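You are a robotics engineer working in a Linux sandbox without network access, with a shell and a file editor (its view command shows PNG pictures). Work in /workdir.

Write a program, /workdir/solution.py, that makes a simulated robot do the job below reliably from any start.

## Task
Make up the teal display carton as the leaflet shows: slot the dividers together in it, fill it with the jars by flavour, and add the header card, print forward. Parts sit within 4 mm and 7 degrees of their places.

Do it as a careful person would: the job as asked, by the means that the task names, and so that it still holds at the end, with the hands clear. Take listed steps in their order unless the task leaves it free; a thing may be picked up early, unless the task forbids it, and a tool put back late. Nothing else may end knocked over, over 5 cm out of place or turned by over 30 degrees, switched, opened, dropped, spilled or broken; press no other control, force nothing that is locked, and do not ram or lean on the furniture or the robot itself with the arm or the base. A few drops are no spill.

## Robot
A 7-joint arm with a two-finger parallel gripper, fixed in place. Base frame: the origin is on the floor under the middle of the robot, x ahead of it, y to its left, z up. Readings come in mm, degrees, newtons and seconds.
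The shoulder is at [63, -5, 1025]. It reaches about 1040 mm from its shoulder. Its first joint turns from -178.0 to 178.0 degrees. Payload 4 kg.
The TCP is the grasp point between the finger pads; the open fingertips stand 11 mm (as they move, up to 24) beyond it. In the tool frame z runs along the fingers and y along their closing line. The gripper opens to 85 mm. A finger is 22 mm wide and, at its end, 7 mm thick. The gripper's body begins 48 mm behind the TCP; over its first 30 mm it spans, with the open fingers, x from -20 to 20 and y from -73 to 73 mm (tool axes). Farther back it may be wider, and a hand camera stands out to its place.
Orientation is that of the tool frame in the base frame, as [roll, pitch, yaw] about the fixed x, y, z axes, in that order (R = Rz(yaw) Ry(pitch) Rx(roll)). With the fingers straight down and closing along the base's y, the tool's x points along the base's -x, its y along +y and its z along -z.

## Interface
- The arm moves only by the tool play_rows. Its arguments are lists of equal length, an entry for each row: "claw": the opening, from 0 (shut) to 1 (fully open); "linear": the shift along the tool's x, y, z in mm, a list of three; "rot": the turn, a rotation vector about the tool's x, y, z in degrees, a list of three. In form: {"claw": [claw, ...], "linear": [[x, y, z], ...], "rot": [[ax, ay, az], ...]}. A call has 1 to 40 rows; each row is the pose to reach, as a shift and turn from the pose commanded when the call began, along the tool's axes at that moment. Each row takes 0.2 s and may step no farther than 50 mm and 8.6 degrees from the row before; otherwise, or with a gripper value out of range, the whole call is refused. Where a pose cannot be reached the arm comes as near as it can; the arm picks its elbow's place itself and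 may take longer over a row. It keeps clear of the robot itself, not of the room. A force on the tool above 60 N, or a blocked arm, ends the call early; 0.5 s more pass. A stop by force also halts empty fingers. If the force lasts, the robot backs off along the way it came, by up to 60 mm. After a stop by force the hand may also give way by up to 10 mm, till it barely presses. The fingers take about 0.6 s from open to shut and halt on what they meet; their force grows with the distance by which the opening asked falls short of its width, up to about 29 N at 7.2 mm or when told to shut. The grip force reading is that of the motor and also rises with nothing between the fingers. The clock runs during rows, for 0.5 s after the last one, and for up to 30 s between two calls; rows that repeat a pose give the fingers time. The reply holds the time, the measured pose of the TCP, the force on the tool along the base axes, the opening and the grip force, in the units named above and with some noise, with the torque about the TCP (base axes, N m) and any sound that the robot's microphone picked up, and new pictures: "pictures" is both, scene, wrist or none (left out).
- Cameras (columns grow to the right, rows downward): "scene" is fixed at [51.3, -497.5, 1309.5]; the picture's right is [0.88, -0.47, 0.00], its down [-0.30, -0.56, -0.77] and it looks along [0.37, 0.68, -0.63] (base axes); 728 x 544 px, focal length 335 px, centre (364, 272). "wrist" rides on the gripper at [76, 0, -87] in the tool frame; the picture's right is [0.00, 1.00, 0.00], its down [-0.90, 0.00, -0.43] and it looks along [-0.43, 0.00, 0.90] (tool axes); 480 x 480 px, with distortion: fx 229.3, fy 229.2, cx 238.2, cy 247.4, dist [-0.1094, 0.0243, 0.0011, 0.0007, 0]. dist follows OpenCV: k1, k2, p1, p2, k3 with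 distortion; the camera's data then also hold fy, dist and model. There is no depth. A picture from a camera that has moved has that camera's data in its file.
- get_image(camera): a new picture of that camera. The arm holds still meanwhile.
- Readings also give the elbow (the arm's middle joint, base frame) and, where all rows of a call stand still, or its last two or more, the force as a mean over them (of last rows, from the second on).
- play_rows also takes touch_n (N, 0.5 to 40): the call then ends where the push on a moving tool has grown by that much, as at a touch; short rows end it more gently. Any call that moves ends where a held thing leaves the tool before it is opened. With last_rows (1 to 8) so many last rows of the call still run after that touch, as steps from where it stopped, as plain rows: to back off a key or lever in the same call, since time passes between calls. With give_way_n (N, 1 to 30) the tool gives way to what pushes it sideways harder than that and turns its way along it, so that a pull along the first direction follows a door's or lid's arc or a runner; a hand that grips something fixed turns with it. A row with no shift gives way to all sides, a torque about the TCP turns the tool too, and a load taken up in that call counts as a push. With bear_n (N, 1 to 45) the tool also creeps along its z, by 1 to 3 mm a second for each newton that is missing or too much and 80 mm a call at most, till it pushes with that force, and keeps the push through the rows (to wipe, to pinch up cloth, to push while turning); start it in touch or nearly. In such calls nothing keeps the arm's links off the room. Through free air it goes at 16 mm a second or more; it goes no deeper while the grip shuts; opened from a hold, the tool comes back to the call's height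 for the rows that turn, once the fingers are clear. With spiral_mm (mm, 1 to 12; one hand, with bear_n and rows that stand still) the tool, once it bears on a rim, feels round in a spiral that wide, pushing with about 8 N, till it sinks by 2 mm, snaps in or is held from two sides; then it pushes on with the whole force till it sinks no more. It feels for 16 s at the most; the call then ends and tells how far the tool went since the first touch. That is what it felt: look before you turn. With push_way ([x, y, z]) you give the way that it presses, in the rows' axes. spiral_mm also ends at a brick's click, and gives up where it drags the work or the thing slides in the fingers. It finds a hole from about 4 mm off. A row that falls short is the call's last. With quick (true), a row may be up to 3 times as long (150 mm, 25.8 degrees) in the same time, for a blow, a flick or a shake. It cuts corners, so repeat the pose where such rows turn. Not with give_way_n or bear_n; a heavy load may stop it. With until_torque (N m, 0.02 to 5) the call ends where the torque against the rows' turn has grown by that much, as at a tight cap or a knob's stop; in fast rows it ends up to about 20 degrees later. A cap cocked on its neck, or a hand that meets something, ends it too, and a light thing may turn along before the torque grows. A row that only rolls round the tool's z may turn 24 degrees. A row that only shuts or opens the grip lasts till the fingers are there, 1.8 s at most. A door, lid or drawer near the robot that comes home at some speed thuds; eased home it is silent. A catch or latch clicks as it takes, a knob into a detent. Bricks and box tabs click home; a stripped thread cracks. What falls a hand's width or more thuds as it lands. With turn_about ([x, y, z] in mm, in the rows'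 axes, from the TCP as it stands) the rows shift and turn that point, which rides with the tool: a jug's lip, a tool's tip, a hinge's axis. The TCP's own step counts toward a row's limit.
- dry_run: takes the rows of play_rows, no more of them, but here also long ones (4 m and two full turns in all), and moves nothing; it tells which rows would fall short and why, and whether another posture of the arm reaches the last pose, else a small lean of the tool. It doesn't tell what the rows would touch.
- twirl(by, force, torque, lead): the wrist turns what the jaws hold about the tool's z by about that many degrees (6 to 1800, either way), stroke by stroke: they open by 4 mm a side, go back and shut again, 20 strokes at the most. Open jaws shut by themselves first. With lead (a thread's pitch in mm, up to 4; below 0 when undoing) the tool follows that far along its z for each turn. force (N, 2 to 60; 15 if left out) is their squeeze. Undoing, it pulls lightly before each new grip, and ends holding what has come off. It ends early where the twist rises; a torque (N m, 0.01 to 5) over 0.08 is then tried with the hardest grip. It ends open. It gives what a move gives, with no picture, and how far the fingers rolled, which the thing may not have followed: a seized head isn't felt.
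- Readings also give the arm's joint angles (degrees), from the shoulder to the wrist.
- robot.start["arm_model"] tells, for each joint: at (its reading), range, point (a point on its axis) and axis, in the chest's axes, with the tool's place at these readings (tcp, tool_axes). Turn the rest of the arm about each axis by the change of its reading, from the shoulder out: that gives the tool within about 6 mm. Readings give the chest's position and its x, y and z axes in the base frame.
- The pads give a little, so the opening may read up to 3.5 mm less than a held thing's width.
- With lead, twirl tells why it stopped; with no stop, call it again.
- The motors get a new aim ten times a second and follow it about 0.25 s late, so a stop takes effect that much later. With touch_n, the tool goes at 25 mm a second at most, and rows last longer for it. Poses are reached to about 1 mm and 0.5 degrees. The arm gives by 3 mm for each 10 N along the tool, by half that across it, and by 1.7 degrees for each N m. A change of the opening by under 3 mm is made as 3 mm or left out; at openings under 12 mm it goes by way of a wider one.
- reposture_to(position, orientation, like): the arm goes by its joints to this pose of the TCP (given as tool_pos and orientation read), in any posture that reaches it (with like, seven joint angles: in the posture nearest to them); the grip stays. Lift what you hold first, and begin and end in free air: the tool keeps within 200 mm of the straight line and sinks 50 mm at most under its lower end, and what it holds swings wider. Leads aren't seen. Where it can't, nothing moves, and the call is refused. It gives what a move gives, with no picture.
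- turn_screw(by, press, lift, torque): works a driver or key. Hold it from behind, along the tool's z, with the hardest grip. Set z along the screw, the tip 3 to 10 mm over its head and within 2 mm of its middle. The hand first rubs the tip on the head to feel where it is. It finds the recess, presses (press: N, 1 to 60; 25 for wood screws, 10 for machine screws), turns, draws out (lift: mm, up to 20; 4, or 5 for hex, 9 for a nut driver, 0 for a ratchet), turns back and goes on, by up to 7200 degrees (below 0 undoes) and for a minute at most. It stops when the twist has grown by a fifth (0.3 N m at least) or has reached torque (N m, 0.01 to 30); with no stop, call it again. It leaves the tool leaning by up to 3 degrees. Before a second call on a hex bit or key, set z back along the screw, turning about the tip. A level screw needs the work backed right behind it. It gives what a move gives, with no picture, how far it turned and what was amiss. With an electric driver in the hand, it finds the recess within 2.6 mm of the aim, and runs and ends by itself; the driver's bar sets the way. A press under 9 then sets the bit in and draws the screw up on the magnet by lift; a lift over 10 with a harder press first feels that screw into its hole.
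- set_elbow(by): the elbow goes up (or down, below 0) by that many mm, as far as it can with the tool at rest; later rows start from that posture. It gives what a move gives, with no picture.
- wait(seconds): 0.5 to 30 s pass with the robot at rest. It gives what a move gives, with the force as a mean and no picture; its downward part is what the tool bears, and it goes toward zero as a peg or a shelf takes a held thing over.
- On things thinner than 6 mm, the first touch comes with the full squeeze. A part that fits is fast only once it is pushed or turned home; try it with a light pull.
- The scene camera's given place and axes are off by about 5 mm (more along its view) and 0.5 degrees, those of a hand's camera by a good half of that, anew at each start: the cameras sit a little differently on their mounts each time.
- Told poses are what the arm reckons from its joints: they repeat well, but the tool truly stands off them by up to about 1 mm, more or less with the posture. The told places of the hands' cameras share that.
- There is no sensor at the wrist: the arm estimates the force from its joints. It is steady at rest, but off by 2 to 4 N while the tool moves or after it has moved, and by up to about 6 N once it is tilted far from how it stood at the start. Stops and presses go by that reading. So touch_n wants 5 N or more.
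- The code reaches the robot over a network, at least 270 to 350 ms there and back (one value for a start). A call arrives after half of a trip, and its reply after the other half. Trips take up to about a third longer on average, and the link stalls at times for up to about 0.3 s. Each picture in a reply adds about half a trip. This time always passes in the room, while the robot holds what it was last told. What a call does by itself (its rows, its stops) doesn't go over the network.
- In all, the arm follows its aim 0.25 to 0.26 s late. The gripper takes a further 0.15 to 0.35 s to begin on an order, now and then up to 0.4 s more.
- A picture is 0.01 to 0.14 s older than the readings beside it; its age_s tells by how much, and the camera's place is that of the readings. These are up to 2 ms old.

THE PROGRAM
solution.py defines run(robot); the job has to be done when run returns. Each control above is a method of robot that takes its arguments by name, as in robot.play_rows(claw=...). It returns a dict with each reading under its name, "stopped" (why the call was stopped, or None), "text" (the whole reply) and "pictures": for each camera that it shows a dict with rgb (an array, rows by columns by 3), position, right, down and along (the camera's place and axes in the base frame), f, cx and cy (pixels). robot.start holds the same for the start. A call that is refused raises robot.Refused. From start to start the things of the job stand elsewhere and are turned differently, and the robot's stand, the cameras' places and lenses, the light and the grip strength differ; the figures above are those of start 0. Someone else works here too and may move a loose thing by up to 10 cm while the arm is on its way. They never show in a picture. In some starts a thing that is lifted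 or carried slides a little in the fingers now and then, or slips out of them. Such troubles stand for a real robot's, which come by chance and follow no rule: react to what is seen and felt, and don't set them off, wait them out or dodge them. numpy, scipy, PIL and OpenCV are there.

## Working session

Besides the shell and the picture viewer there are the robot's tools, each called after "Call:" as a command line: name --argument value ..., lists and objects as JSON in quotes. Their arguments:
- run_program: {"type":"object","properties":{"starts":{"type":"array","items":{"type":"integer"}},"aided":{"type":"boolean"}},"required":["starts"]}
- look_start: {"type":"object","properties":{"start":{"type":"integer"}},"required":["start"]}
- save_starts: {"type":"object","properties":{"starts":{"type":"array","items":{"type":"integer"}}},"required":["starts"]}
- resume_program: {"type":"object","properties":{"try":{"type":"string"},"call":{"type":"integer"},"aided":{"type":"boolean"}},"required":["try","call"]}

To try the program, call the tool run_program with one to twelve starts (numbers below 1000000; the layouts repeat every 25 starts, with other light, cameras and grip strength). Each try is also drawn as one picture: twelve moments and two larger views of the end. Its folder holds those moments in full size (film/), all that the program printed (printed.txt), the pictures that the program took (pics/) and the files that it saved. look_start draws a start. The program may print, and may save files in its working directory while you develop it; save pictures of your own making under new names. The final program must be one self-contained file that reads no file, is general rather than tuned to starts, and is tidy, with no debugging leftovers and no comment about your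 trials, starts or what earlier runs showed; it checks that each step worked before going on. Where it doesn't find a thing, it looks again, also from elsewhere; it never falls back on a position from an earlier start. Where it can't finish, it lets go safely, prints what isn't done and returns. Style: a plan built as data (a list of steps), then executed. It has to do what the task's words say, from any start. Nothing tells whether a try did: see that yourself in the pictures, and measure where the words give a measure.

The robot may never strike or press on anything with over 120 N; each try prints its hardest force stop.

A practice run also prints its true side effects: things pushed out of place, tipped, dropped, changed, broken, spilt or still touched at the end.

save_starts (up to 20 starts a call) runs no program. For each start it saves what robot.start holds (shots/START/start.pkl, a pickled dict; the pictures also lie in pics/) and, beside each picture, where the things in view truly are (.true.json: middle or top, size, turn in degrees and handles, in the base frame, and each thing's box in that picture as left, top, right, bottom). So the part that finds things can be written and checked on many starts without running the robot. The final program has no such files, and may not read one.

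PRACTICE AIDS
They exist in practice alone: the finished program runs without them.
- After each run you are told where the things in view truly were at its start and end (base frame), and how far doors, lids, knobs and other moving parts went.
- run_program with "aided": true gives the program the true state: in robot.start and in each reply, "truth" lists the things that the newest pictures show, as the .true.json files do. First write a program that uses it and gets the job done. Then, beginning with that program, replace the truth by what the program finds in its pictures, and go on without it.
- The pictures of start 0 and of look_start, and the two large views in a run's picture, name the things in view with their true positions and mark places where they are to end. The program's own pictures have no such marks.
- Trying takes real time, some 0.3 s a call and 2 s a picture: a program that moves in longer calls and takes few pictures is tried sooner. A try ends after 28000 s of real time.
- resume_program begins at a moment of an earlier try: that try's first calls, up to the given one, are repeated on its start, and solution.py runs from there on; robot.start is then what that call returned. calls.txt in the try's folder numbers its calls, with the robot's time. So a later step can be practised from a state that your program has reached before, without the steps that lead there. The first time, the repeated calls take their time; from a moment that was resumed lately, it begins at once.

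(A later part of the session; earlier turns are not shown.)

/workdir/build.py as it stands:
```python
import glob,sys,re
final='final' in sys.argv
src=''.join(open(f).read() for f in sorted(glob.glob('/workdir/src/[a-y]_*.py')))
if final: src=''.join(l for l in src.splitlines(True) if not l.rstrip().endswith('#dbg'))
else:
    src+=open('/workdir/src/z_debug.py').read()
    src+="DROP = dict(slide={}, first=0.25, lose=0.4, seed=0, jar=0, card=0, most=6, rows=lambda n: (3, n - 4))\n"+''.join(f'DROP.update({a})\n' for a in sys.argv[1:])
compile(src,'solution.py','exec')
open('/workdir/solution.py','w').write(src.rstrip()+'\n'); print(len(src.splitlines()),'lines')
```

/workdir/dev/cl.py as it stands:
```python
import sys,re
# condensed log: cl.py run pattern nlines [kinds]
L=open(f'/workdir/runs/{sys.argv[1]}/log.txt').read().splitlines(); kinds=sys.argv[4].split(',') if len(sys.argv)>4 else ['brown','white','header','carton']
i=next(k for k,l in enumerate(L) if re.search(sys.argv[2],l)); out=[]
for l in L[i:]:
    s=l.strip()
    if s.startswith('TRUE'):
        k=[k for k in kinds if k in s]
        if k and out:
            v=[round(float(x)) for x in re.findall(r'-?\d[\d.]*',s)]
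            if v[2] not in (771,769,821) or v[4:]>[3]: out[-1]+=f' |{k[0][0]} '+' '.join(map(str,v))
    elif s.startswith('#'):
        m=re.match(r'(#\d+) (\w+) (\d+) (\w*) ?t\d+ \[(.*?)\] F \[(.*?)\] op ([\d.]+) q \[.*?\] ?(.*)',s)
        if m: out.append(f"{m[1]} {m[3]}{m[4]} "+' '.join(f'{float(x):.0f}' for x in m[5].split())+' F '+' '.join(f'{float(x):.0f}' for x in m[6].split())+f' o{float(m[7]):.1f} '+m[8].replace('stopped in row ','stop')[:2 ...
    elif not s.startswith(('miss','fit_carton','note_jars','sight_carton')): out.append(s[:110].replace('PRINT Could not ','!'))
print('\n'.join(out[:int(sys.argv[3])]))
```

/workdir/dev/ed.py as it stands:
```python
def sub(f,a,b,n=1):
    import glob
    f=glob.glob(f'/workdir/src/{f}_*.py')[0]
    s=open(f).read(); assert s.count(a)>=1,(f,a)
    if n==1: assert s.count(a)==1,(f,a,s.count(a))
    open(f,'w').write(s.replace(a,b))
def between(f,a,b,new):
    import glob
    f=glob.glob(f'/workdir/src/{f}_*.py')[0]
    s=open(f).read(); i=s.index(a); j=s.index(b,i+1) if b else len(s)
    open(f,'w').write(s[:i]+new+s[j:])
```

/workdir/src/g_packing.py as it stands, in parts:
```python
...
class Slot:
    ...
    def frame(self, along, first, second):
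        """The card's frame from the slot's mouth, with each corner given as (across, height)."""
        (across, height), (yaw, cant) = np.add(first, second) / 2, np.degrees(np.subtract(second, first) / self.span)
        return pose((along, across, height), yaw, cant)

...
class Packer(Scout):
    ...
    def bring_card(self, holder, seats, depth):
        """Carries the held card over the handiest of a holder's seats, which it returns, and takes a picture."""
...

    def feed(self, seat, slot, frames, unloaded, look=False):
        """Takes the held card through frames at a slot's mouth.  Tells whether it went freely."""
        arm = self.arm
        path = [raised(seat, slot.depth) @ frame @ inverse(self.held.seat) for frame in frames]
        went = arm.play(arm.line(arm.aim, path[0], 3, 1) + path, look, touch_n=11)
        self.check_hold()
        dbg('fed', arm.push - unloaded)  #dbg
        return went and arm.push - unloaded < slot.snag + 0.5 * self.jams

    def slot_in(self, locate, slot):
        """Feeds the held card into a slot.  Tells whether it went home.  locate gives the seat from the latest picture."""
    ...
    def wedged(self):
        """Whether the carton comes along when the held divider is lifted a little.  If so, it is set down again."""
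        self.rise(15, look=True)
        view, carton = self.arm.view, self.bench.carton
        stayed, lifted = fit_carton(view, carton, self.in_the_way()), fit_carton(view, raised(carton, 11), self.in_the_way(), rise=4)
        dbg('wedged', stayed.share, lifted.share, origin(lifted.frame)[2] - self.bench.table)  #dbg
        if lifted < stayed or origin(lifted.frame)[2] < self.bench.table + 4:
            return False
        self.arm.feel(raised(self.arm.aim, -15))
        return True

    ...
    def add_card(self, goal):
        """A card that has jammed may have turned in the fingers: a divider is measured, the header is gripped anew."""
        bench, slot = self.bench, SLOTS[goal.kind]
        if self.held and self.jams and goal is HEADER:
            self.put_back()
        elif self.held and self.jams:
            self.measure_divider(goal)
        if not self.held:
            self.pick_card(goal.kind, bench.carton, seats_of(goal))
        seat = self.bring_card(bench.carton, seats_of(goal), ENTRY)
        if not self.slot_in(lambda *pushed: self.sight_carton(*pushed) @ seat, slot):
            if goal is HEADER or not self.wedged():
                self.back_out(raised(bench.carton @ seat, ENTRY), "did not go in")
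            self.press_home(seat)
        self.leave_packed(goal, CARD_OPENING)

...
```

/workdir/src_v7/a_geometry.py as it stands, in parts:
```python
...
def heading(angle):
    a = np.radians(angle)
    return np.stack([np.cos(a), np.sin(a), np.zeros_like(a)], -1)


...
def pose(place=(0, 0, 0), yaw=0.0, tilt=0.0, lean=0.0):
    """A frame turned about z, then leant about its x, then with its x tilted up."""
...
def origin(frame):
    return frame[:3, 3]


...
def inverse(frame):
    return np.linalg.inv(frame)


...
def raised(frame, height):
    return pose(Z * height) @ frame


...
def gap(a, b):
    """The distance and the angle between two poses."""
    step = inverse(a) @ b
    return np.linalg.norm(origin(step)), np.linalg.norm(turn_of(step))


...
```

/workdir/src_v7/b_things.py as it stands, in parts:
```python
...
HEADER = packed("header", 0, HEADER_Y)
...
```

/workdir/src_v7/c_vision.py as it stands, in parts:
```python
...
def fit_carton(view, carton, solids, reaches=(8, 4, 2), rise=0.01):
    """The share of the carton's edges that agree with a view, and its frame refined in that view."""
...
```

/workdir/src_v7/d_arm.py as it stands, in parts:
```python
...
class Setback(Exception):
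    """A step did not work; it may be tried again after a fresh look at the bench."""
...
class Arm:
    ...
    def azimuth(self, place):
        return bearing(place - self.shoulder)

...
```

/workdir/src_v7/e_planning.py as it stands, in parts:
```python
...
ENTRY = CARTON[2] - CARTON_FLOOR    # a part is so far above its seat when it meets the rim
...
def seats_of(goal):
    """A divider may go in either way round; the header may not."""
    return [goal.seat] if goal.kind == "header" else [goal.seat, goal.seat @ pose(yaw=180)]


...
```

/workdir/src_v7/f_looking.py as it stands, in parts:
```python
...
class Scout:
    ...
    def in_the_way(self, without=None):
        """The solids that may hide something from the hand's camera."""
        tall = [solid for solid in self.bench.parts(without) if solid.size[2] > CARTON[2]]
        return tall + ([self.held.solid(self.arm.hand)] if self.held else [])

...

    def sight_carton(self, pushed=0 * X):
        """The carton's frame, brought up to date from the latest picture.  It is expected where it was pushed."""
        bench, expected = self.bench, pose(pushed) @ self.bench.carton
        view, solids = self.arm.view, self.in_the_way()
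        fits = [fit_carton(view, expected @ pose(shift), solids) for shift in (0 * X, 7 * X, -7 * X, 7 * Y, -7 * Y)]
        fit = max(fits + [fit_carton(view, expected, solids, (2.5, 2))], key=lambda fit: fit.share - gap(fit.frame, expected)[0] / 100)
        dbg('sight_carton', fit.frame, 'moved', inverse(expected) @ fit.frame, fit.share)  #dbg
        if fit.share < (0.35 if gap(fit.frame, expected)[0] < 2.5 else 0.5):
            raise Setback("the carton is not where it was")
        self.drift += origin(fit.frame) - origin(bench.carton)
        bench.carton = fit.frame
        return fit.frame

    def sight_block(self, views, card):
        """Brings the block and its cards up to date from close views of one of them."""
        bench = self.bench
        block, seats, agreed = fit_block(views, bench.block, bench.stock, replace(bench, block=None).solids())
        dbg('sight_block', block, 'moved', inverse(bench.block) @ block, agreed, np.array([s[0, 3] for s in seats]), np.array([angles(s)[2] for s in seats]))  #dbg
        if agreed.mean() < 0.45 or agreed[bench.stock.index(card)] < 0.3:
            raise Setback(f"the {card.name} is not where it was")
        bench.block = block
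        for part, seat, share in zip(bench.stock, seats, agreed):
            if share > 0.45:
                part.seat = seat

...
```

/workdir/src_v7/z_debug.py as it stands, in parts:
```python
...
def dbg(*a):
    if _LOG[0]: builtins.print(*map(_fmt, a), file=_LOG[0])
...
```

```bash
cd /workdir && cat src/c_vision.py
```

```text
# ------------------------------------------------------------------- vision

class View:
    """A picture with its camera.  The opening is given for the hand's camera only."""

    def __init__(self, picture, opening=None, correction=np.eye(4)):
        self.rgb = np.asarray(picture["rgb"], np.float32)
        self.focal = np.array([picture["f"], picture.get("fy", picture["f"])])
        self.centre = np.array([picture["cx"], picture["cy"]])
        self.distortion = np.array(picture.get("dist", np.zeros(5)), float)
        self.told = pose(picture["position"])
        axes = np.column_stack([picture["right"], picture["down"], picture["along"]])
        self.told[:3, :3] = Rotation.from_matrix(axes).as_matrix()
        self.frame = self.told @ correction
        self.opening = opening

    @property
    def eye(self):
        return origin(self.frame)

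    def project(self, points):
        local = (points - self.eye) @ self.frame[:3, :3]
        x, y = (np.clip(local[..., k] / np.maximum(local[..., 2], 1e-3), -4, 4) for k in (0, 1))
        k1, k2, p1, p2, k3 = self.distortion
        r = x * x + y * y
        gain = 1 + r * (k1 + r * (k2 + r * k3))
        bent = [x * gain + 2 * p1 * x * y + p2 * (r + 2 * x * x), y * gain + 2 * p2 * x * y + p1 * (r + 2 * y * y)]
        return np.stack(bent, -1) * self.focal + self.centre

    def shows(self, pixels):
        """Which pixels are in the picture and clear of the gripper."""
        rows, columns = self.rgb.shape[:2]
        inside = ((pixels > 5) & (pixels < (columns - 6, rows - 6))).all(-1)
        if self.opening is None:
            return inside
        x, y = np.moveaxis((pixels - self.centre) / self.focal, -1, 0)
        off_finger = np.maximum(np.abs(np.abs(x) - (self.opening / 2 + 4) / 122) - 0.11, 0)
        return inside & (y < np.minimum(0.06 + 1.5 * off_finger, 0.2 + 0.3 * off_finger))

    def colours(self, pixels):
        flat = pixels.reshape(len(pixels), -1, 2).astype(np.float32)
        found = cv2.remap(self.rgb, flat, None, cv2.INTER_LINEAR, borderMode=cv2.BORDER_REPLICATE)
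        return found.reshape(pixels.shape[:-1] + (3,))

    def measure(self, points, quality):
        """A quality of the colour seen at each point; NaN where it is out of sight."""
        pixels = self.project(points)
        return np.where(self.shows(pixels), quality(self.colours(pixels)), np.nan)

    def thin_lines(self):
        """The view with only what is thin and lighter than its surroundings left in it."""
        lines = copy(self)
        lines.rgb = cv2.morphologyEx(self.rgb, cv2.MORPH_TOPHAT, np.ones((5, 5), np.uint8))
        return lines

    def hidden(self, points, solids, margin=0.0):
        rays = points[:, None] + unit(self.eye - points)[:, None] * np.arange(3, 200, 2.5)[:, None]
        covered = np.zeros(len(points), bool)
        for solid in solids:
            covered |= solid.distance(rays).min(1) < margin
        return covered


def ramp(value, low, high):
    return np.clip((value - low) / (high - low), 0, 1)


def hsv(rgb):
    flat = cv2.cvtColor(np.asarray(rgb, np.float32).reshape(-1, 1, 3) / 255, cv2.COLOR_RGB2HSV)
    return np.moveaxis(flat.reshape(np.shape(rgb)), -1, 0)


def teal(rgb):
    hue, saturation, value = hsv(rgb)
    return ramp(np.abs(hue - 180), 30, 20) * ramp(saturation, 0.2, 0.4) * ramp(value, 0.03, 0.08)


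def yellow(rgb):
    hue, saturation, value = hsv(rgb)
    return ramp(np.abs(hue - 64), 20, 13) * ramp(saturation, 0.35, 0.55) * ramp(value, 0.1, 0.2)


def white(rgb):
    _, saturation, value = hsv(rgb)
    return ramp(saturation, 0.3, 0.15) * ramp(value, 0.2, 0.4)


def mean_seen(values, missing=0.0):
    """The mean over the first axis that leaves out NaN."""
    count = np.isfinite(values).sum(0)
    return np.where(count > 0, np.nansum(values, 0) / np.maximum(count, 1), missing)


class Chart:
    """A square grid over the table, on which patterns are searched for."""

    def __init__(self, middle, span, step):
        ticks = np.arange(-span, span + step, step)
        self.step = step
        self.points = np.stack(np.meshgrid(middle[0] + ticks, middle[1] + ticks, [0.0], indexing="ij"), -1)[:, :, 0]

    def layer(self, views, quality, height, shift=0.0):
        return np.array([view.measure(self.points + Z * height + shift, quality) for view in views], np.float32)

    def shifted(self, layer, offset):
        shift = np.float32([[1, 0, -offset[1] / self.step], [0, 1, -offset[0] / self.step]])
        return cv2.warpAffine(layer, shift, layer.shape[::-1])

    def search(self, probes, yaws, count=1):
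        """The best distinct matches, as (score, place, yaw), for probes given as (layer, points, weight)."""
        probes = [(np.float32(layer * weight / len(points)), points) for layer, points, weight in probes]
        scores = np.array([sum(self.shifted(layer, x * right + y * back) for layer, points in probes for x, y in points)
                           for right, back in heading(np.add.outer(yaws, (0, 90)))])
        peaks = np.argwhere(scores == maximum_filter(scores, 5))
        return [(scores[k, i, j], self.points[i, j], yaws[k]) for k, i, j in peaks[np.argsort(-scores[tuple(peaks.T)])[:count]]]


# How red, green and blue change when an edge is crossed in its outward direction.
DARKER, LESS_RED, LESS_TEAL = (-0.33, -0.33, -0.33), (-1, 0, 0), (0, -0.4, -0.6)
OFF_TEAL, ANY_CHANGE = (0.8, -0.2, -0.2), (0, 0, 0)


def edge(start, end, outward, change, count):
    """Samples of a straight edge, as rows of point, half stretch, outward direction and change of colour."""
    start, run = np.array(start, float), np.subtract(end, start)
    points = start + (np.arange(count)[:, None] + 0.5) / count * run
    stretch = unit(run) * min(3.0, 0.4 * np.linalg.norm(run) / count)
    return np.hstack([points, np.tile(np.concatenate([stretch, outward, change]), (count, 1))])


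def peak(slope, offsets, reach):
    """Where each row of slopes peaks within reach, and how high."""
    rows = np.arange(len(slope))
    top = np.where(np.abs(offsets) <= reach, slope, -np.inf).argmax(1)
    before, at, after = (slope[rows, top + k] for k in (-1, 0, 1))
    shift = np.clip(0.5 * (before - after) / np.minimum(before - 2 * at + after, -1e-6), -1, 1)
    return offsets[top] + shift * (offsets[1] - offsets[0]), np.where((at >= before) & (at >= after), at, 0)


class Trace:
    """The places where a view shows the sampled edges of a thing, within reach pixels of where they should be."""

    def __init__(self, view, frame, edges, reach):
        points = apply(frame, edges[:, :3])
        pixels = view.project(points)
        along = view.project(points + edges[:, 3:6] @ frame[:3, :3].T) - pixels
        outward = view.project(points + edges[:, 6:9] @ frame[:3, :3].T) - pixels
        normals = unit(along[:, ::-1] * (1, -1))
        normals *= np.sign((normals * outward).sum(1, keepdims=True))
        offsets = np.arange(-reach - 2, reach + 2.1, 0.25)
        grid = (pixels[:, None, None] + offsets[:, None, None] * normals[:, None, None]
                + np.linspace(-1, 1, 5)[:, None] * along[:, None, None])
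        slopes, change = 4 * gaussian_filter1d(view.colours(grid).mean(2), 2.0, axis=1, order=1), edges[:, None, 9:]
        slope = np.where(change.any(-1), (slopes * change).sum(-1), np.linalg.norm(slopes, axis=-1) / 2)
        found, strength = peak(slope, offsets, reach)
        shown = view.shows(pixels)
        good = shown & (strength > 4)
        self.view, self.expected = view, shown.sum()
        self.points, self.normals = edges[good, :3], normals[good]
        self.pixels = (pixels + found[:, None] * normals)[good]

    def misses(self, frame):
        return ((self.view.project(apply(frame, self.points)) - self.pixels) * self.normals).sum(1)


def fit_edges(sights, place, spread, reaches):
    """Fits parameters, which start at zero, so that edges lie where the views show them.

    A sight is a view with edge samples; place(parameters) gives a frame for each.
    Returns the parameters and, for each sight, how many samples agree and how many should.
    """
    values = np.zeros(len(spread))
    for reach in reaches:
        traces = [Trace(view, frame, edges, reach) for (view, edges), frame in zip(sights, place(values))]

        def misses(trial):
            found = np.concatenate([trace.misses(frame) for trace, frame in zip(traces, place(trial))])
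            soft = reach / 5
            return np.concatenate([np.sign(found) * soft * np.sqrt(np.log1p((found / soft) ** 2)), trial / spread])

        values = least_squares(misses, values, x_scale=spread, max_nfev=25).x
    agreed = [(np.abs(trace.misses(frame)) < 0.9).sum() for trace, frame in zip(traces, place(values))]
    return values, np.array(agreed), np.array([trace.expected for trace in traces])


@dataclass(order=True)
class Fit:
    """A frame found in pictures, and the share of the thing's edges that agree with it."""
    share: float
    frame: np.ndarray = field(default=None, compare=False)


def in_sight(view, frame, edges, solids, margin=0.0):
    """The edge samples that no solid hides; the first is kept so that there always is one."""
    keep = ~view.hidden(apply(frame, edges[:, :3]), solids, margin)
    keep[0] = True
    return edges[keep]


def spot_carton(view):
    """Roughly where a view shows a teal patch of the carton's size within the arm's reach."""
    chart = Chart((0, 0), 1150, 10)
    patch = mean_seen(chart.layer([view], teal, TABLE + CARTON[2] / 2))
    distance = np.linalg.norm(chart.points, axis=-1)
    inside = list(itertools.product((-60, -30, 0, 30, 60), repeat=2))
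    around = 190 * heading(np.arange(0, 360, 20))[:, :2]
    score, place, _ = chart.search([(patch * (distance > 200) * (distance < 1000), inside, 1), (patch, around, -1)], [0])[0]
    return place if score > 0.3 else None


def search_carton(view, near, table):
    """The carton's frame, up to quarter turns, from its outline."""
    chart = Chart(near, 270, 3)
    rim, foot = (chart.layer([view], teal, height)[0] for height in (table + CARTON[2], table))

    def square(half):
        return [p for s in (-half, half) for t in np.linspace(-85, 85, 7) for p in ((s, t), (t, s))]

    probes = [(np.nan_to_num(rim - 0.4), square(89), 1), (np.nan_to_num(0.4 - np.fmin(rim, foot)), square(97), 1)]
    score, place, yaw = chart.search(probes, np.arange(0, 90, 2))[0]
    return pose(place + Z * table, yaw) if score > 0.3 else None


def carton_edges(eye):
    """The carton's outline and the edges of its rim, for an eye given in the carton's frame."""
    (wide, deep), top = np.array(CARTON[:2]) / 2, CARTON[2]
    found = []
    for s in (-1, 1):
        for wall, run in ((s * wide * X, (deep - 4) * Y), (s * deep * Y, (wide - 4) * X)):
            lines = ((top, DARKER, 10), (0, OFF_TEAL, 24)) if (eye - wall) @ wall > 0 else ((top, OFF_TEAL, 24),)
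            found += [edge(wall - run + Z * z, wall + run + Z * z, unit(wall), change, count) for z, change, count in lines]
        slot = HEADER_Y + s * SLOT / 2
        found.append(edge((-76, slot, top), (76, slot, top), -s * Y, DARKER, 12))
        for k in (-1, 0, 1):
            x, y = k * CELL, GRID_Y + k * CELL
            found.append(edge((s * INSIDE, y - 22, top), (s * INSIDE, y + 22, top), -s * X, DARKER, 3))
            found.append(edge((x - 22, GRID_Y + s * INSIDE, top), (x + 22, GRID_Y + s * INSIDE, top), -s * Y, DARKER, 3))
        for row, side in itertools.product((-1, 1), repeat=2):
            y = GRID_Y + (row * CELL + side * SLOT) / 2
            found.append(edge((s * (INSIDE + 1.5), y, top), (s * (INSIDE + 5), y, top), -side * Y, LESS_TEAL, 2))
    return np.vstack(found)


def carton_sight(view, carton, solids=()):
    return view, in_sight(view, carton, carton_edges(apply(inverse(carton), view.eye)), solids, 3.0)


def fit_carton(view, carton, solids, reaches=(8, 4, 2), rise=0.01):
    """The share of the carton's edges that agree with a view, and its frame refined in that view."""
    def place(v):
        return [carton @ pose(v[:3], v[3])]

    spread = np.array([reaches[0], reaches[0], rise, reaches[0] / 2])
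    values, agreed, expected = fit_edges([carton_sight(view, carton, solids)], place, spread, reaches)
    dbg('fit_carton', values, agreed, expected)  #dbg
    return Fit(agreed[0] / max(expected[0], 16), place(values)[0])


def calibrate(views, carton):
    """How the hand's camera truly sits on its mount, and the carton's frame, from views of the empty carton."""
    def place(v):
        for view in views:
            view.frame = view.told @ twist(v[4:7], v[7:])
        return [carton @ pose(v[:3], v[3])] * len(views)

    views = [copy(view) for view in views]
    sights = [carton_sight(view, carton) for view in views]
    values, agreed, expected = fit_edges(sights, place, np.array([10, 10, 5, 5, 4, 4, 6, 0.5, 0.5, 0.5]), (9, 5, 3, 2))
    return twist(values[4:7], values[7:]), place(values)[0], agreed / np.maximum(expected, 40)


def search_block(views, near, table, stock, yaws):
    """The likeliest frames of the block, from the header's print, the white dividers and the cut edges on top."""
    chart = Chart(near, 520, 5)

    def common(seen, quality, height):
        """Where views agree on a colour; a card that one of them shows edge on is but a thin line."""
        layers = np.nan_to_num([chart.layer(seen, quality, table + height, shift) for shift in 2.2 * heading(np.arange(0, 360, 72))])
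        best, second = np.sort(layers.max(0), 0)[:-3:-1]
        return best * (0.3 + 0.7 * second)

    def along(kinds, places, back=0.0):
        return [origin(card.seat)[:2] + (x, back) for card in stock if card.kind in kinds for x in places]

    face, ends, dividers = (-70, -45, -15, 15, 45, 70), (-95, 95), ["brown", "white"]
    print_, band, strips = common(views, yellow, 108), common(views, teal, 126), common(views, white, 52)
    tops = common([view.thin_lines() for view in views], lambda rgb: ramp(rgb.mean(-1), 8, 30), 56)
    probes = [(print_, along(["header"], face, -4), 1.5), (print_, along(["header"], ends), -0.5),
              (band, along(["header"], face, -5), 1.0), (band, along(["header"], ends), -0.5),
              (strips, along(["white"], face), 1.0), (strips, along(["white"], ends), -0.5),
              (strips, along(["brown"], face), -0.5), (tops, along(dividers, face), 2.0),
              (tops, along(dividers, face[::2], -14) + along(dividers, face[1::2], 14), -1.5)]
    matches = chart.search([probe for probe in probes if probe[1]], yaws, 8)
    return [pose(place + Z * table, yaw) for score, place, yaw in matches if score > max(0.7, matches[0][0] - 0.7)]


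def card_edges(kind, eye):
    """The top and the ends of an upright card, for an eye given in the card's frame."""
    length, thick, top = CARDS[kind]
    front = np.sign(eye[1]) if abs(eye[1]) > 0.12 * (eye[2] - top) else 0
    heights, count = ((20, top - 5), 12) if kind == "header" else ((15, top - 5), 5)
    found = []
    for s in (-1, 1):
        found.append(edge((6 - length / 2, s * thick / 2, top), (length / 2 - 6, s * thick / 2, top), s * Y,
                          DARKER, 7 if s == front else 14))
        if front:
            x, y = s * length / 2, thick / 2 * (front if s * eye[0] < length / 2 else -front)
            found.append(edge(*((x, y, z) for z in heights), s * X, ANY_CHANGE, count))
    return np.vstack(found)


def fit_card(view, card, solids=()):
    """How well a view shows the top edge of an upright card, and how that edge is shifted sideways and turned."""
    length, thick, top = card.size
    change = DARKER if card.size == CARDS["header"] else LESS_RED
    edges = np.vstack([edge((10 - length / 2, s * thick / 2, top), (length / 2 - 10, s * thick / 2, top),
                            s * Y, change, 50) for s in (-1, 1)])
    (shift, turn), agreed, expected = fit_edges([(view, in_sight(view, card.frame, edges, solids))],
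                                                lambda v: [card.frame @ pose(Y * v[0], v[1])], np.array([2.0, 0.5]), (4, 2))
    dbg('fit_card', shift, turn, agreed, expected)  #dbg
    return Fit(agreed[0] / max(expected[0], 16), pose(Y * shift, turn))


def card_shift(view, card):
    """How far a held divider is shifted along itself, from where its top edge ends in front of teal."""
    length, _, top = card.size
    side, shifts = np.sign(apply(inverse(card.frame), view.eye)[0]), np.arange(-24, 24, 0.25)
    left, middle, right = (view.colours(view.project(apply(card.frame, [(side * (length / 2 + x), y, top) for x in shifts])))[:, 0]
                           for y in (-4, 0, 4))
    ridge = middle - np.maximum(left, right)
    return side * shifts[np.argmax(np.cumsum(ridge - 0.3 * ridge[:20].mean()))]


def print_share(view, header):
    """How much of the header's print a view shows: a teal band over yellow, however pale or dim the light makes them."""
    def share(lean, heights, low, high):
        def tinged(rgb):
            hue, saturation, _ = hsv(rgb)
            return (low < hue) & (hue < high) & (saturation > 0.1)

        points = [(x, -1.5, z) for x in range(-75, 76, 5) for z in heights]
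        return mean_seen(view.measure(apply(header @ pose(lean=lean), points), tinged))

    if apply(inverse(header), view.eye)[1] > -30:
        return 0.0
    return max(min(share(lean, range(115, 146, 5), 100, 215), share(lean, (92, 98, 104), 44, 85)) for lean in (-3, -1, 1, 3))


def search_lean(view, block, seat):
    """The header's frame in the block, leant so that the white top edge and the teal band under it are met."""
    def score(trial):
        def seen(quality, y, z):
            points = apply(block @ trial, [(x, y, z) for x in range(-70, 71, 5)])
            return mean_seen(view.measure(points, quality))
        return seen(white, 0, top) + seen(teal, -1.5, top - 5) - seen(teal, 4, top)

    top = CARDS["header"][2]
    if not view.shows(view.project(apply(block @ upright(seat), [(0, -16, top), (0, 16, top)]))).all():
        return seat
    return max((leaning(upright(seat), lean) for lean in np.arange(-6, 6.1, 0.25)), key=score)


def fit_block(views, block, cards, solids):
    """The block's frame, the frames of its cards and the share of each card's edges that agree.

    Each card may slide along its slot and lean in it.
    """
    starts = [search_lean(views[0], block, card.seat) if card.kind == "header" else upright(card.seat) for card in cards]

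    def seats(v):
        return [leaning(seat @ pose(X * slide), lean) for seat, (slide, lean) in zip(starts, v[3:].reshape(-1, 2))]

    def base(v):
        return block @ pose((v[0], v[1], 0), v[2])

    bodies = [Solid(block @ seat, card.size) for card, seat in zip(cards, starts)]
    sights = [(view, in_sight(view, body.frame, card_edges(card.kind, apply(inverse(body.frame), view.eye)),
                              [other for other in bodies if other is not body] + list(solids), 1.0))
              for view in views for card, body in zip(cards, bodies)]
    spread = np.array([4, 4, 3] + [v for card in cards for v in ((2.0, 3.0) if card.kind == "header" else (0.7, 0.6))])
    values, agreed, expected = fit_edges(sights, lambda v: [base(v) @ seat for seat in seats(v)] * len(views),
                                         spread, (5, 3, 2))
    agreed, expected = (count.reshape(len(views), -1).sum(0) for count in (agreed, expected))
    return base(values), seats(values), agreed / np.maximum(expected, 8)


def search_card(views, kind, planes, shifts, span, depth, solids):
    """The frame of a card that stands in one of some planes, with two places, a span apart, each raised by up to depth."""
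    def fit(plane, *start):
        def place(v):
            along, left, right, lean, across, yaw = v + (*start, 0, 0)
            frame = pose((along, across, (left + right) / 2), yaw, np.degrees((right - left) / span))
            return [plane @ leaning(frame, lean)] * len(views)

        guess = place(np.zeros(6))[0]
        sights = [(view, in_sight(view, guess, card_edges(kind, apply(inverse(guess), view.eye)), solids, 2.0)) for view in views]
        values, agreed, expected = fit_edges(sights, place, np.array([4, 6, 6, 2, 1, 1.0]), (7, 4, 2))
        return Fit((agreed / np.maximum(expected, 16)).mean() - np.abs(start).sum() / 1000, place(values)[0])

    heights, leans = np.linspace(0, depth, 1 + round(depth / 14)), (-2.5, 2.5) if kind == "header" else (0,)
    return max(itertools.starmap(fit, itertools.product(planes, shifts, heights, heights, leans)))


class Lid:
    """A round top found in views.  Glare may bleach it, so its hue is also taken from its side, which the table warms."""

    def __init__(self, views, place, score):
        samples = []
        for view in views:
            sight = unit(view.eye - place)
            top = 13 * heading(np.arange(0, 360, 30))
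            side = LID_RADIUS * heading(bearing(sight) + np.linspace(-45, 45, len(top))) - 7 * Z
            for points, weight, warmth in ((top, 1.0, 0), (side, 0.35 * ramp(sight[2], 0.98, 0.93), 10)):
                pixels = view.project(place + points)
                hue, saturation, value = hsv(view.colours(pixels))
                seen = view.shows(pixels) & (weight > 0) & (value > 0.15)
                samples.append((hue + warmth * ramp(value, 1, 0.7), saturation * seen, weight * (0.03 + ramp(value, 0.99, 0.93))))
        hue, saturation, trust = np.hstack(samples)
        weights = saturation ** 2 * trust + 1e-9
        self.place, self.score, self.coloured = place, score, (saturation > 0.25).sum() >= 8
        self.hue, self.doubt = np.average(hue, weights=weights), 14 * ramp(weights.sum(), 1, 0)

    def misfit(self, flavour):
        """Under 1 where the lid may be of a flavour."""
        low, high = HUE_RANGES[flavour]
        return min(1, ((2 * self.hue - low - high) / (high - low + 2 * self.doubt)) ** 2)

    @property
    def unclear(self):
        return sum(self.misfit(flavour) < 1 for flavour in HUE_RANGES) > 1


def match_lids(lids, flavours):
    """Pairs lids with the flavours that are wanted, as well as their hues allow."""
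    costs = np.reshape([lid.misfit(flavour) - 3 * lid.score * (lid.misfit(flavour) < 1)
                        for lid in lids for flavour in flavours], (len(lids), len(flavours)))
    return [(lids[i], flavours[j]) for i, j in zip(*linear_sum_assignment(costs)) if costs[i, j] < 1]


def search_lids(views, near, span, height):
    """The round, evenly coloured tops at a height, the clearest first."""
    chart = Chart(near, span, 2)
    spokes = heading(np.arange(0, 360, 11.25))
    disc = cv2.getStructuringElement(cv2.MORPH_ELLIPSE, (19, 19)).astype(np.float32)
    scores = []
    for view in views:
        pixels = view.project(chart.points + Z * height)
        dx, dy = np.gradient(cv2.GaussianBlur(view.colours(pixels), (0, 0), 0.7), axis=(0, 1))
        steep = np.sqrt((dx * dx + dy * dy).sum(-1))
        ring = 0
        for spoke in spokes[:len(spokes) // 2]:
            across = ((dx * spoke[0] + dy * spoke[1]) ** 2).sum(-1) / (steep ** 2 + 25)
            ring = ring + sum(chart.shifted(np.float32(across), s * spoke * LID_RADIUS) for s in (-1, 1))
        rough = cv2.filter2D(np.float32(steep ** 2 / (steep ** 2 + 50)), -1, disc / disc.sum())
        whole = cv2.blur(np.float32(view.shows(pixels)), (25, 25)) > 0.85
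        scores.append(np.where(whole, ring / len(spokes) - rough, np.nan))
    slack = [np.where(np.isfinite(one), maximum_filter(np.nan_to_num(one), 3), np.nan) for one in scores]
    score = mean_seen(np.array(slack)) + 0.05 * mean_seen(np.array(scores))
    peaks = np.argwhere((score == maximum_filter(score, 31)) & (score > 0.3))
    return sorted((Lid(views, chart.points[i, j] + Z * height, score[i, j]) for i, j in peaks), key=lambda lid: -lid.score)


def fit_lid(view, middle):
    """The middle of a lid's top refined in one view, and the share of its rim that agrees."""
    def rim(v):
        return view.project(middle + (v[0], v[1], 0) + heading(np.arange(0, 360, 6.0)) * (LID_RADIUS + v[2]))

    values = np.zeros(3)
    for reach in (5, 3, 2):
        pixels = rim(values)
        normals = unit(rim(values + Z) - pixels)
        offsets = np.arange(-reach - 3, reach + 2.1, 0.25)
        grid = (pixels[:, None, None] + offsets[:, None, None] * normals[:, None, None]
                + np.linspace(-1.5, 1.5, 4)[:, None] * (normals[:, ::-1] * (1, -1))[:, None, None])
        profiles = view.colours(grid).mean(2)
        unlike = np.linalg.norm(profiles - profiles[:, :6].mean(1, keepdims=True), axis=-1)
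        found, strength = peak(4 * gaussian_filter1d(70 * np.tanh(unlike / 70), 2.0, order=1), offsets, reach)
        shown = view.shows(pixels)
        good, seen = shown & (strength > 5), pixels + found[:, None] * normals

        def misses(trial):
            return np.concatenate([((rim(trial) - seen) * normals).sum(1)[good], trial / (10, 10, 0.3)])

        values = least_squares(misses, values, loss="soft_l1", f_scale=0.5).x
    return middle + (values[0], values[1], 0), (np.abs(misses(values)[:-3]) < 1.3).sum() / max(shown.sum(), 25)


def shades(rgb, hue):
    """How pale each pixel is, and how strongly it has a hue."""
    seen, saturation, value = hsv(rgb)
    unlike_white = (rgb[..., :2].max(-1) - rgb[..., ::2].min(-1)) / (255 * value + 1)
    tint = saturation * ramp(np.abs(seen - hue), 7 + hue / 6, hue / 7)
    return np.dstack([ramp(unlike_white, 0.5, 0) * ramp(value, 0.12, 0.35), tint * ramp(value, 0.1, 0.25)])


def jar_edges():
    """Samples of the edges of a jar whose x axis is turned to the eye.

    The rows hold a point (from the jar's middle), the way that it faces, the way across the edge,
    and how the two shades fall that way.
    """
    pale, tint, half = np.array([1.0, 0.0]), np.array([0.0, 1.5]), JAR[2] / 2
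    front, rows = heading(np.linspace(-65, 65, 7)), []
    for z, across in ((12.5, -Z), (27, Z), (68, -Z)):
        rows += [(LID_RADIUS * out + Z * (z - half), out, across, fall) for out in front for fall in (tint, -pale)]
    for z, fall in ((6, pale), (20, tint), (34, pale), (47, pale), (60, pale), (73, tint), (79, tint)):
        rows += [(LID_RADIUS * out + Z * (z - half), X, out, fall) for out in (Y, -Y)]
    for end, fall, radius in ((-Z, pale, LID_RADIUS - 1), (Z, tint, LID_RADIUS)):
        rows += [(half * end - radius * out, 2 * end, 0.7 * (end - out), fall) for out in front]
        rows += [(half * end + radius * out, 0.7 * out - end, end, fall) for out in front]
    return map(np.array, zip(*rows))


class JarSearch:
    """Finds a jar in any attitude by its white and coloured bands."""

    def __init__(self, views, hue):
        self.views = views
        self.shades = [shades(cv2.GaussianBlur(view.rgb, (0, 0), 0.7), hue) for view in views]
        self.points, self.normals, self.across, self.falls = jar_edges()

    def places(self, near, span, table, solids):
        """The free places around which the views show most of both white and the colour."""
        places = np.vstack([Chart(near, span, 8).points.reshape(-1, 3) + Z * (table + z) for z in range(25, 120, 10)])
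        mixed = []
        for view, shade in zip(self.views, self.shades):
            pixels = view.project(places)
            column, row = np.int32(pixels.clip(0, np.subtract(shade.shape[1::-1], 1))).T
            borders = cv2.blur(ramp(-(shade - cv2.blur(shade, (9, 9))).prod(-1), 0, 0.02), (35, 35))
            mixed.append(np.where(view.shows(pixels), np.minimum(borders[row, column], 0.2), np.nan))
        score = np.nansum(mixed, 0) / (np.isfinite(mixed).sum(0) + 1)
        return places[np.argsort(-score * (room_at(places, solids) > 15))[:2000]]

    def likeness(self, middles, axes, reach):
        """How clearly the views show the edges of jars, from samples so far to either side of them."""
        total = count = 0
        for view, shade in zip(self.views, self.shades):
            sight = unit(view.eye - middles)
            side = unit(np.cross(axes, sight))
            bases = np.stack([np.cross(side, axes), side, axes], 1)
            pixels = [view.project(middles[:, None] + (self.points + s * reach * self.across) @ bases) for s in (-1, 1)]
            inner, outer = (cv2.remap(shade, np.float32(one), None, cv2.INTER_LINEAR) for one in pixels)
            facing = np.maximum(np.einsum("nij,nj->ni", bases, sight) @ self.normals.T, 0) * view.shows(pixels[0])
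            total += (facing * np.tanh(3 * ((inner - outer) * self.falls).sum(-1))).sum(1)
            count += facing.sum(1)
        return total / (count + 15)

    def best(self, near, span, table, solids):
        """The best match clear of the solids, found by mutation and selection."""
        def score(reach):
            return self.likeness(middles, axes, reach) * (room_at(middles, solids) > 15) * (middles[:, 2] > table + 20)

        random = np.random.default_rng(len(self.views))
        middles, axes = random.choice(self.places(near, span, table, solids), 20000), unit(random.normal(size=(20000, 3)))
        for spread, reach, kept in np.geomspace((7, 7, 400), (0.4, 2.5, 10), 15):
            chosen = np.resize(np.argsort(-score(reach))[:int(kept)], 2000)
            middles = middles[chosen] + random.normal(0, spread, (2000, 3))
            axes = unit(axes[chosen] + random.normal(0, spread / 30, (2000, 3)))
            middles[-200:] += 12 * axes[-200:]      # end for end, the bands look much the same
            axes[-200:] *= -1
        share, middle, axis = max(zip(score(2.5), middles, axes), key=lambda found: found[0])
        return Fit(share, pose(middle, bearing(-axis), np.degrees(np.arccos(axis[2]))) @ pose(-Z * JAR[2] / 2))
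```

```bash
cd /workdir && python3 dev/cl.py 037_start318 "slot_in short brown 45.60" 42 | tail -26; cat dev/ed.py
```

```text
HELD brown <656.0 -257.7 851.5|-146.7 0.5 0.1>
#38 25T 653 -256 851 F -0 -0 6 o3.1  |c 641 -237 767 -147 0 |b 649 -257 806 -147 9
squared -3.60
#39 4P 652 -256 860 F 1 -0 -2 o2.9  |b 649 -257 815 -147 9
fit_card -0.38 0.02 [34] [34]
#40 40T 662 -265 849 F 1 -1 -0 o2.9  |b 657 -268 805 -140 12
#41 40T 668 -263 849 F 0 -2 -2 o2.9  |c 644 -236 767 -147 0 |b 663 -267 805 -140 12
#42 9TP 666 -251 850 F 1 -2 0 o2.9  |c 646 -234 767 -147 0 |b 660 -254 806 -147 12
fed -0.10
along -1.98
#43 40T 666 -252 849 F 0 0 -1 o2.9  |c 647 -234 767 -147 0 |b 661 -255 804 -147 11
#44 40T 666 -252 848 F -0 -0 -1 o2.9  |b 661 -255 804 -146 11
#45 40T 666 -253 847 F 0 0 -0 o2.9  |c 648 -235 767 -147 0 |b 662 -256 803 -146 11
#46 40T 666 -253 847 F 0 1 -0 o2.9  |b 662 -255 802 -146 10
#47 21T 664 -253 846 F 2 1 5 o2.9  |c 647 -235 767 -147 0 |b 661 -255 801 -147 9
fed 4.60
slot_in short brown 44.90
#48 4P 664 -253 857 F 1 -1 -1 o2.9  |c 647 -236 777 -147 2 |b 661 -256 813 -147 9
wedged 0.57 0.94 9.77
#49 4T 665 -253 846 F 3 -0 4 o2.9  |c 648 -236 767 -147 0 |b 661 -256 801 -147 12
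#50 2 664 -252 845 F 1 -1 -0 o14.8  |c 647 -236 767 -147 0 |b 659 -257 794 -147 18
#51 5 663 -254 893 F 2 -1 -1 o14.8 
#52 2 663 -253 892 F 1 -0 -1 o0.0 
#53 5 703 -226 874 F -0 0 0 o0.0 
#54 18T 704 -226 831 F 1 0 0 o0.0 stop18 |b 659 -258 794 -147 18
#55 7 614 -286 877 F 0 1 -2 o0.0  |b 658 -258 794 -147 18
def sub(f,a,b,n=1):
    import glob
    f=glob.glob(f'/workdir/src/{f}_*.py')[0]
    s=open(f).read(); assert s.count(a)>=1,(f,a)
    if n==1: assert s.count(a)==1,(f,a,s.count(a))
    open(f,'w').write(s.replace(a,b))
def between(f,a,b,new):
    import glob
    f=glob.glob(f'/workdir/src/{f}_*.py')[0]
    s=open(f).read(); i=s.index(a); j=s.index(b,i+1) if b else len(s)
    open(f,'w').write(s[:i]+new+s[j:])
```

```bash
cd /workdir/dev && cat > e1.py <<'EOF'
from ed import *
between('f','    def sight_carton(self','    def sight_block(self','''    def carton_near(self, expected):
        """The best fit of the carton in the latest picture, at or near a frame."""
        view, solids = self.arm.view, self.in_the_way()
        fits = [fit_carton(view, expected @ pose(shift), solids) for shift in (0 * X, 7 * X, -7 * X, 7 * Y, -7 * Y)]
        return max(fits + [fit_carton(view, expected, solids, (2.5, 2))], key=lambda fit: fit.share - gap(fit.frame, expected)[0] / 100)

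    def sight_carton(self, pushed=0 * X):
        """The carton's frame, brought up to date from the latest picture.  It is expected where it was pushed."""
        bench, expected = self.bench, pose(pushed) @ self.bench.carton
        fit = self.carton_near(expected)
        dbg('sight_carton', fit.frame, 'moved', inverse(expected) @ fit.frame, fit.share)  #dbg
        if fit.share < (0.35 if gap(fit.frame, expected)[0] < 2.5 else 0.5):
            raise Setback("the carton is not where it was")
        self.drift += origin(fit.frame) - origin(bench.carton)
        bench.carton = fit.frame
        return fit.frame

''')
sub('g','''        view, carton = self.arm.view, self.bench.carton
        stayed, lifted = fit_carton(view, carton, self.in_the_way()), fit_carton(view, raised(carton, 11), self.in_the_way(), rise=4)
''','''        carton = self.bench.carton
        stayed, lifted = self.carton_near(carton), fit_carton(self.arm.view, raised(carton, 11), self.in_the_way(), rise=4)
''')
sub('g','origin(lifted.frame)[2] < self.bench.table + 4:','origin(lifted.frame)[2] < self.bench.table + 7:')
sub('g','''        seat = self.bring_card(bench.carton, seats_of(goal), ENTRY)
        if not self.slot_in(''','''        seat = self.bring_card(bench.carton, seats_of(goal), ENTRY)
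        if goal is not HEADER:
            seat = self.choose_first_corner(seat)
        if not self.slot_in(''')
sub('g','''    def feed(self, seat''','''    def choose_first_corner(self, seat):
        """The first corner nudges the carton: it is to nudge it back, or toward the robot.  Returns the divider's seat."""
        carton = self.bench.carton
        astray = self.drift + 8 * heading(self.arm.azimuth(origin(carton)))
        turn = pose(yaw=0 if (carton @ seat)[:3, 0] @ astray > 0 else 180)
        self.held.seat = self.held.seat @ turn
        return seat @ turn

    def feed(self, seat''')
EOF
python3 e1.py && cd .. && python3 build.py && cat dev/replay.py | head -40
```

```text
2053 lines
from lib import *
import lib, rec
class Done(BaseException): pass
class Replay:
    class Refused(Exception): pass
    def __init__(s,run,stop=10**9):
        s.R=rec.load(run); s.start=rec.dec(s.R[0][2]); s.n=0; s.stop=stop
    def __getattr__(s,name):
        def call(**kw):
            if s.n>=s.stop or s.n+1>=len(s.R): raise Done
            s.n+=1
            if s.R[s.n][0]!=name: print('DIVERGED at',s.n,name,s.R[s.n][0]); raise Done
            return rec.dec(s.R[s.n][2])
        return call
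def upto(run,n,own=True,log=False):
    """the Packer of the run's own program, just before call n+1"""
    d=(glob.glob(f'/workdir/runs/{run}') or glob.glob(f'/workdir/runs/{run}*'))[0]
    import types
    m=types.ModuleType('sol'); sys.modules['sol']=m
    exec(compile(open(d+'/solution.py' if own else '/workdir/solution.py').read(),'sol','exec'),m.__dict__)
    box=[]; old=m.Packer.__init__
    def init(s,r): box.append(s); old(s,r)
    m.Packer.__init__=init
    if log: m._LOG[0]=sys.stdout
    try: m.run(Replay(run,n))
    except Done: pass
    return box[0]
def overlay(view,solids,box=None,sc=3,pts=()):
    x0,y0,x1,y1=box or (0,0,view.rgb.shape[1],view.rgb.shape[0])
    im=cv2.resize(view.rgb[y0:y1,x0:x1,::-1].astype(np.uint8),None,fx=sc,fy=sc,interpolation=cv2.INTER_CUBIC)
    def dot(P,c):
        for p in (view.project(P)-(x0,y0)+0.5)*sc-0.5:
            if 0<=p[0]<im.shape[1]-1 and 0<=p[1]<im.shape[0]-1: im[int(round(p[1])),int(round(p[0]))]=c
    for s in solids:
        w,d,h=s.size
        P=np.vstack([heading(np.arange(0,360,2.))*w/2+Z*z for z in (0,h)]) if s.rounding else box_points((-w/2,-d/2,0),(w/2,d/2,h),0.7)
        dot(apply(s.frame,P),(255,0,255))
    for P in pts: dot(P,(0,255,255))
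    return im
def save(*ims,cols=9):
```

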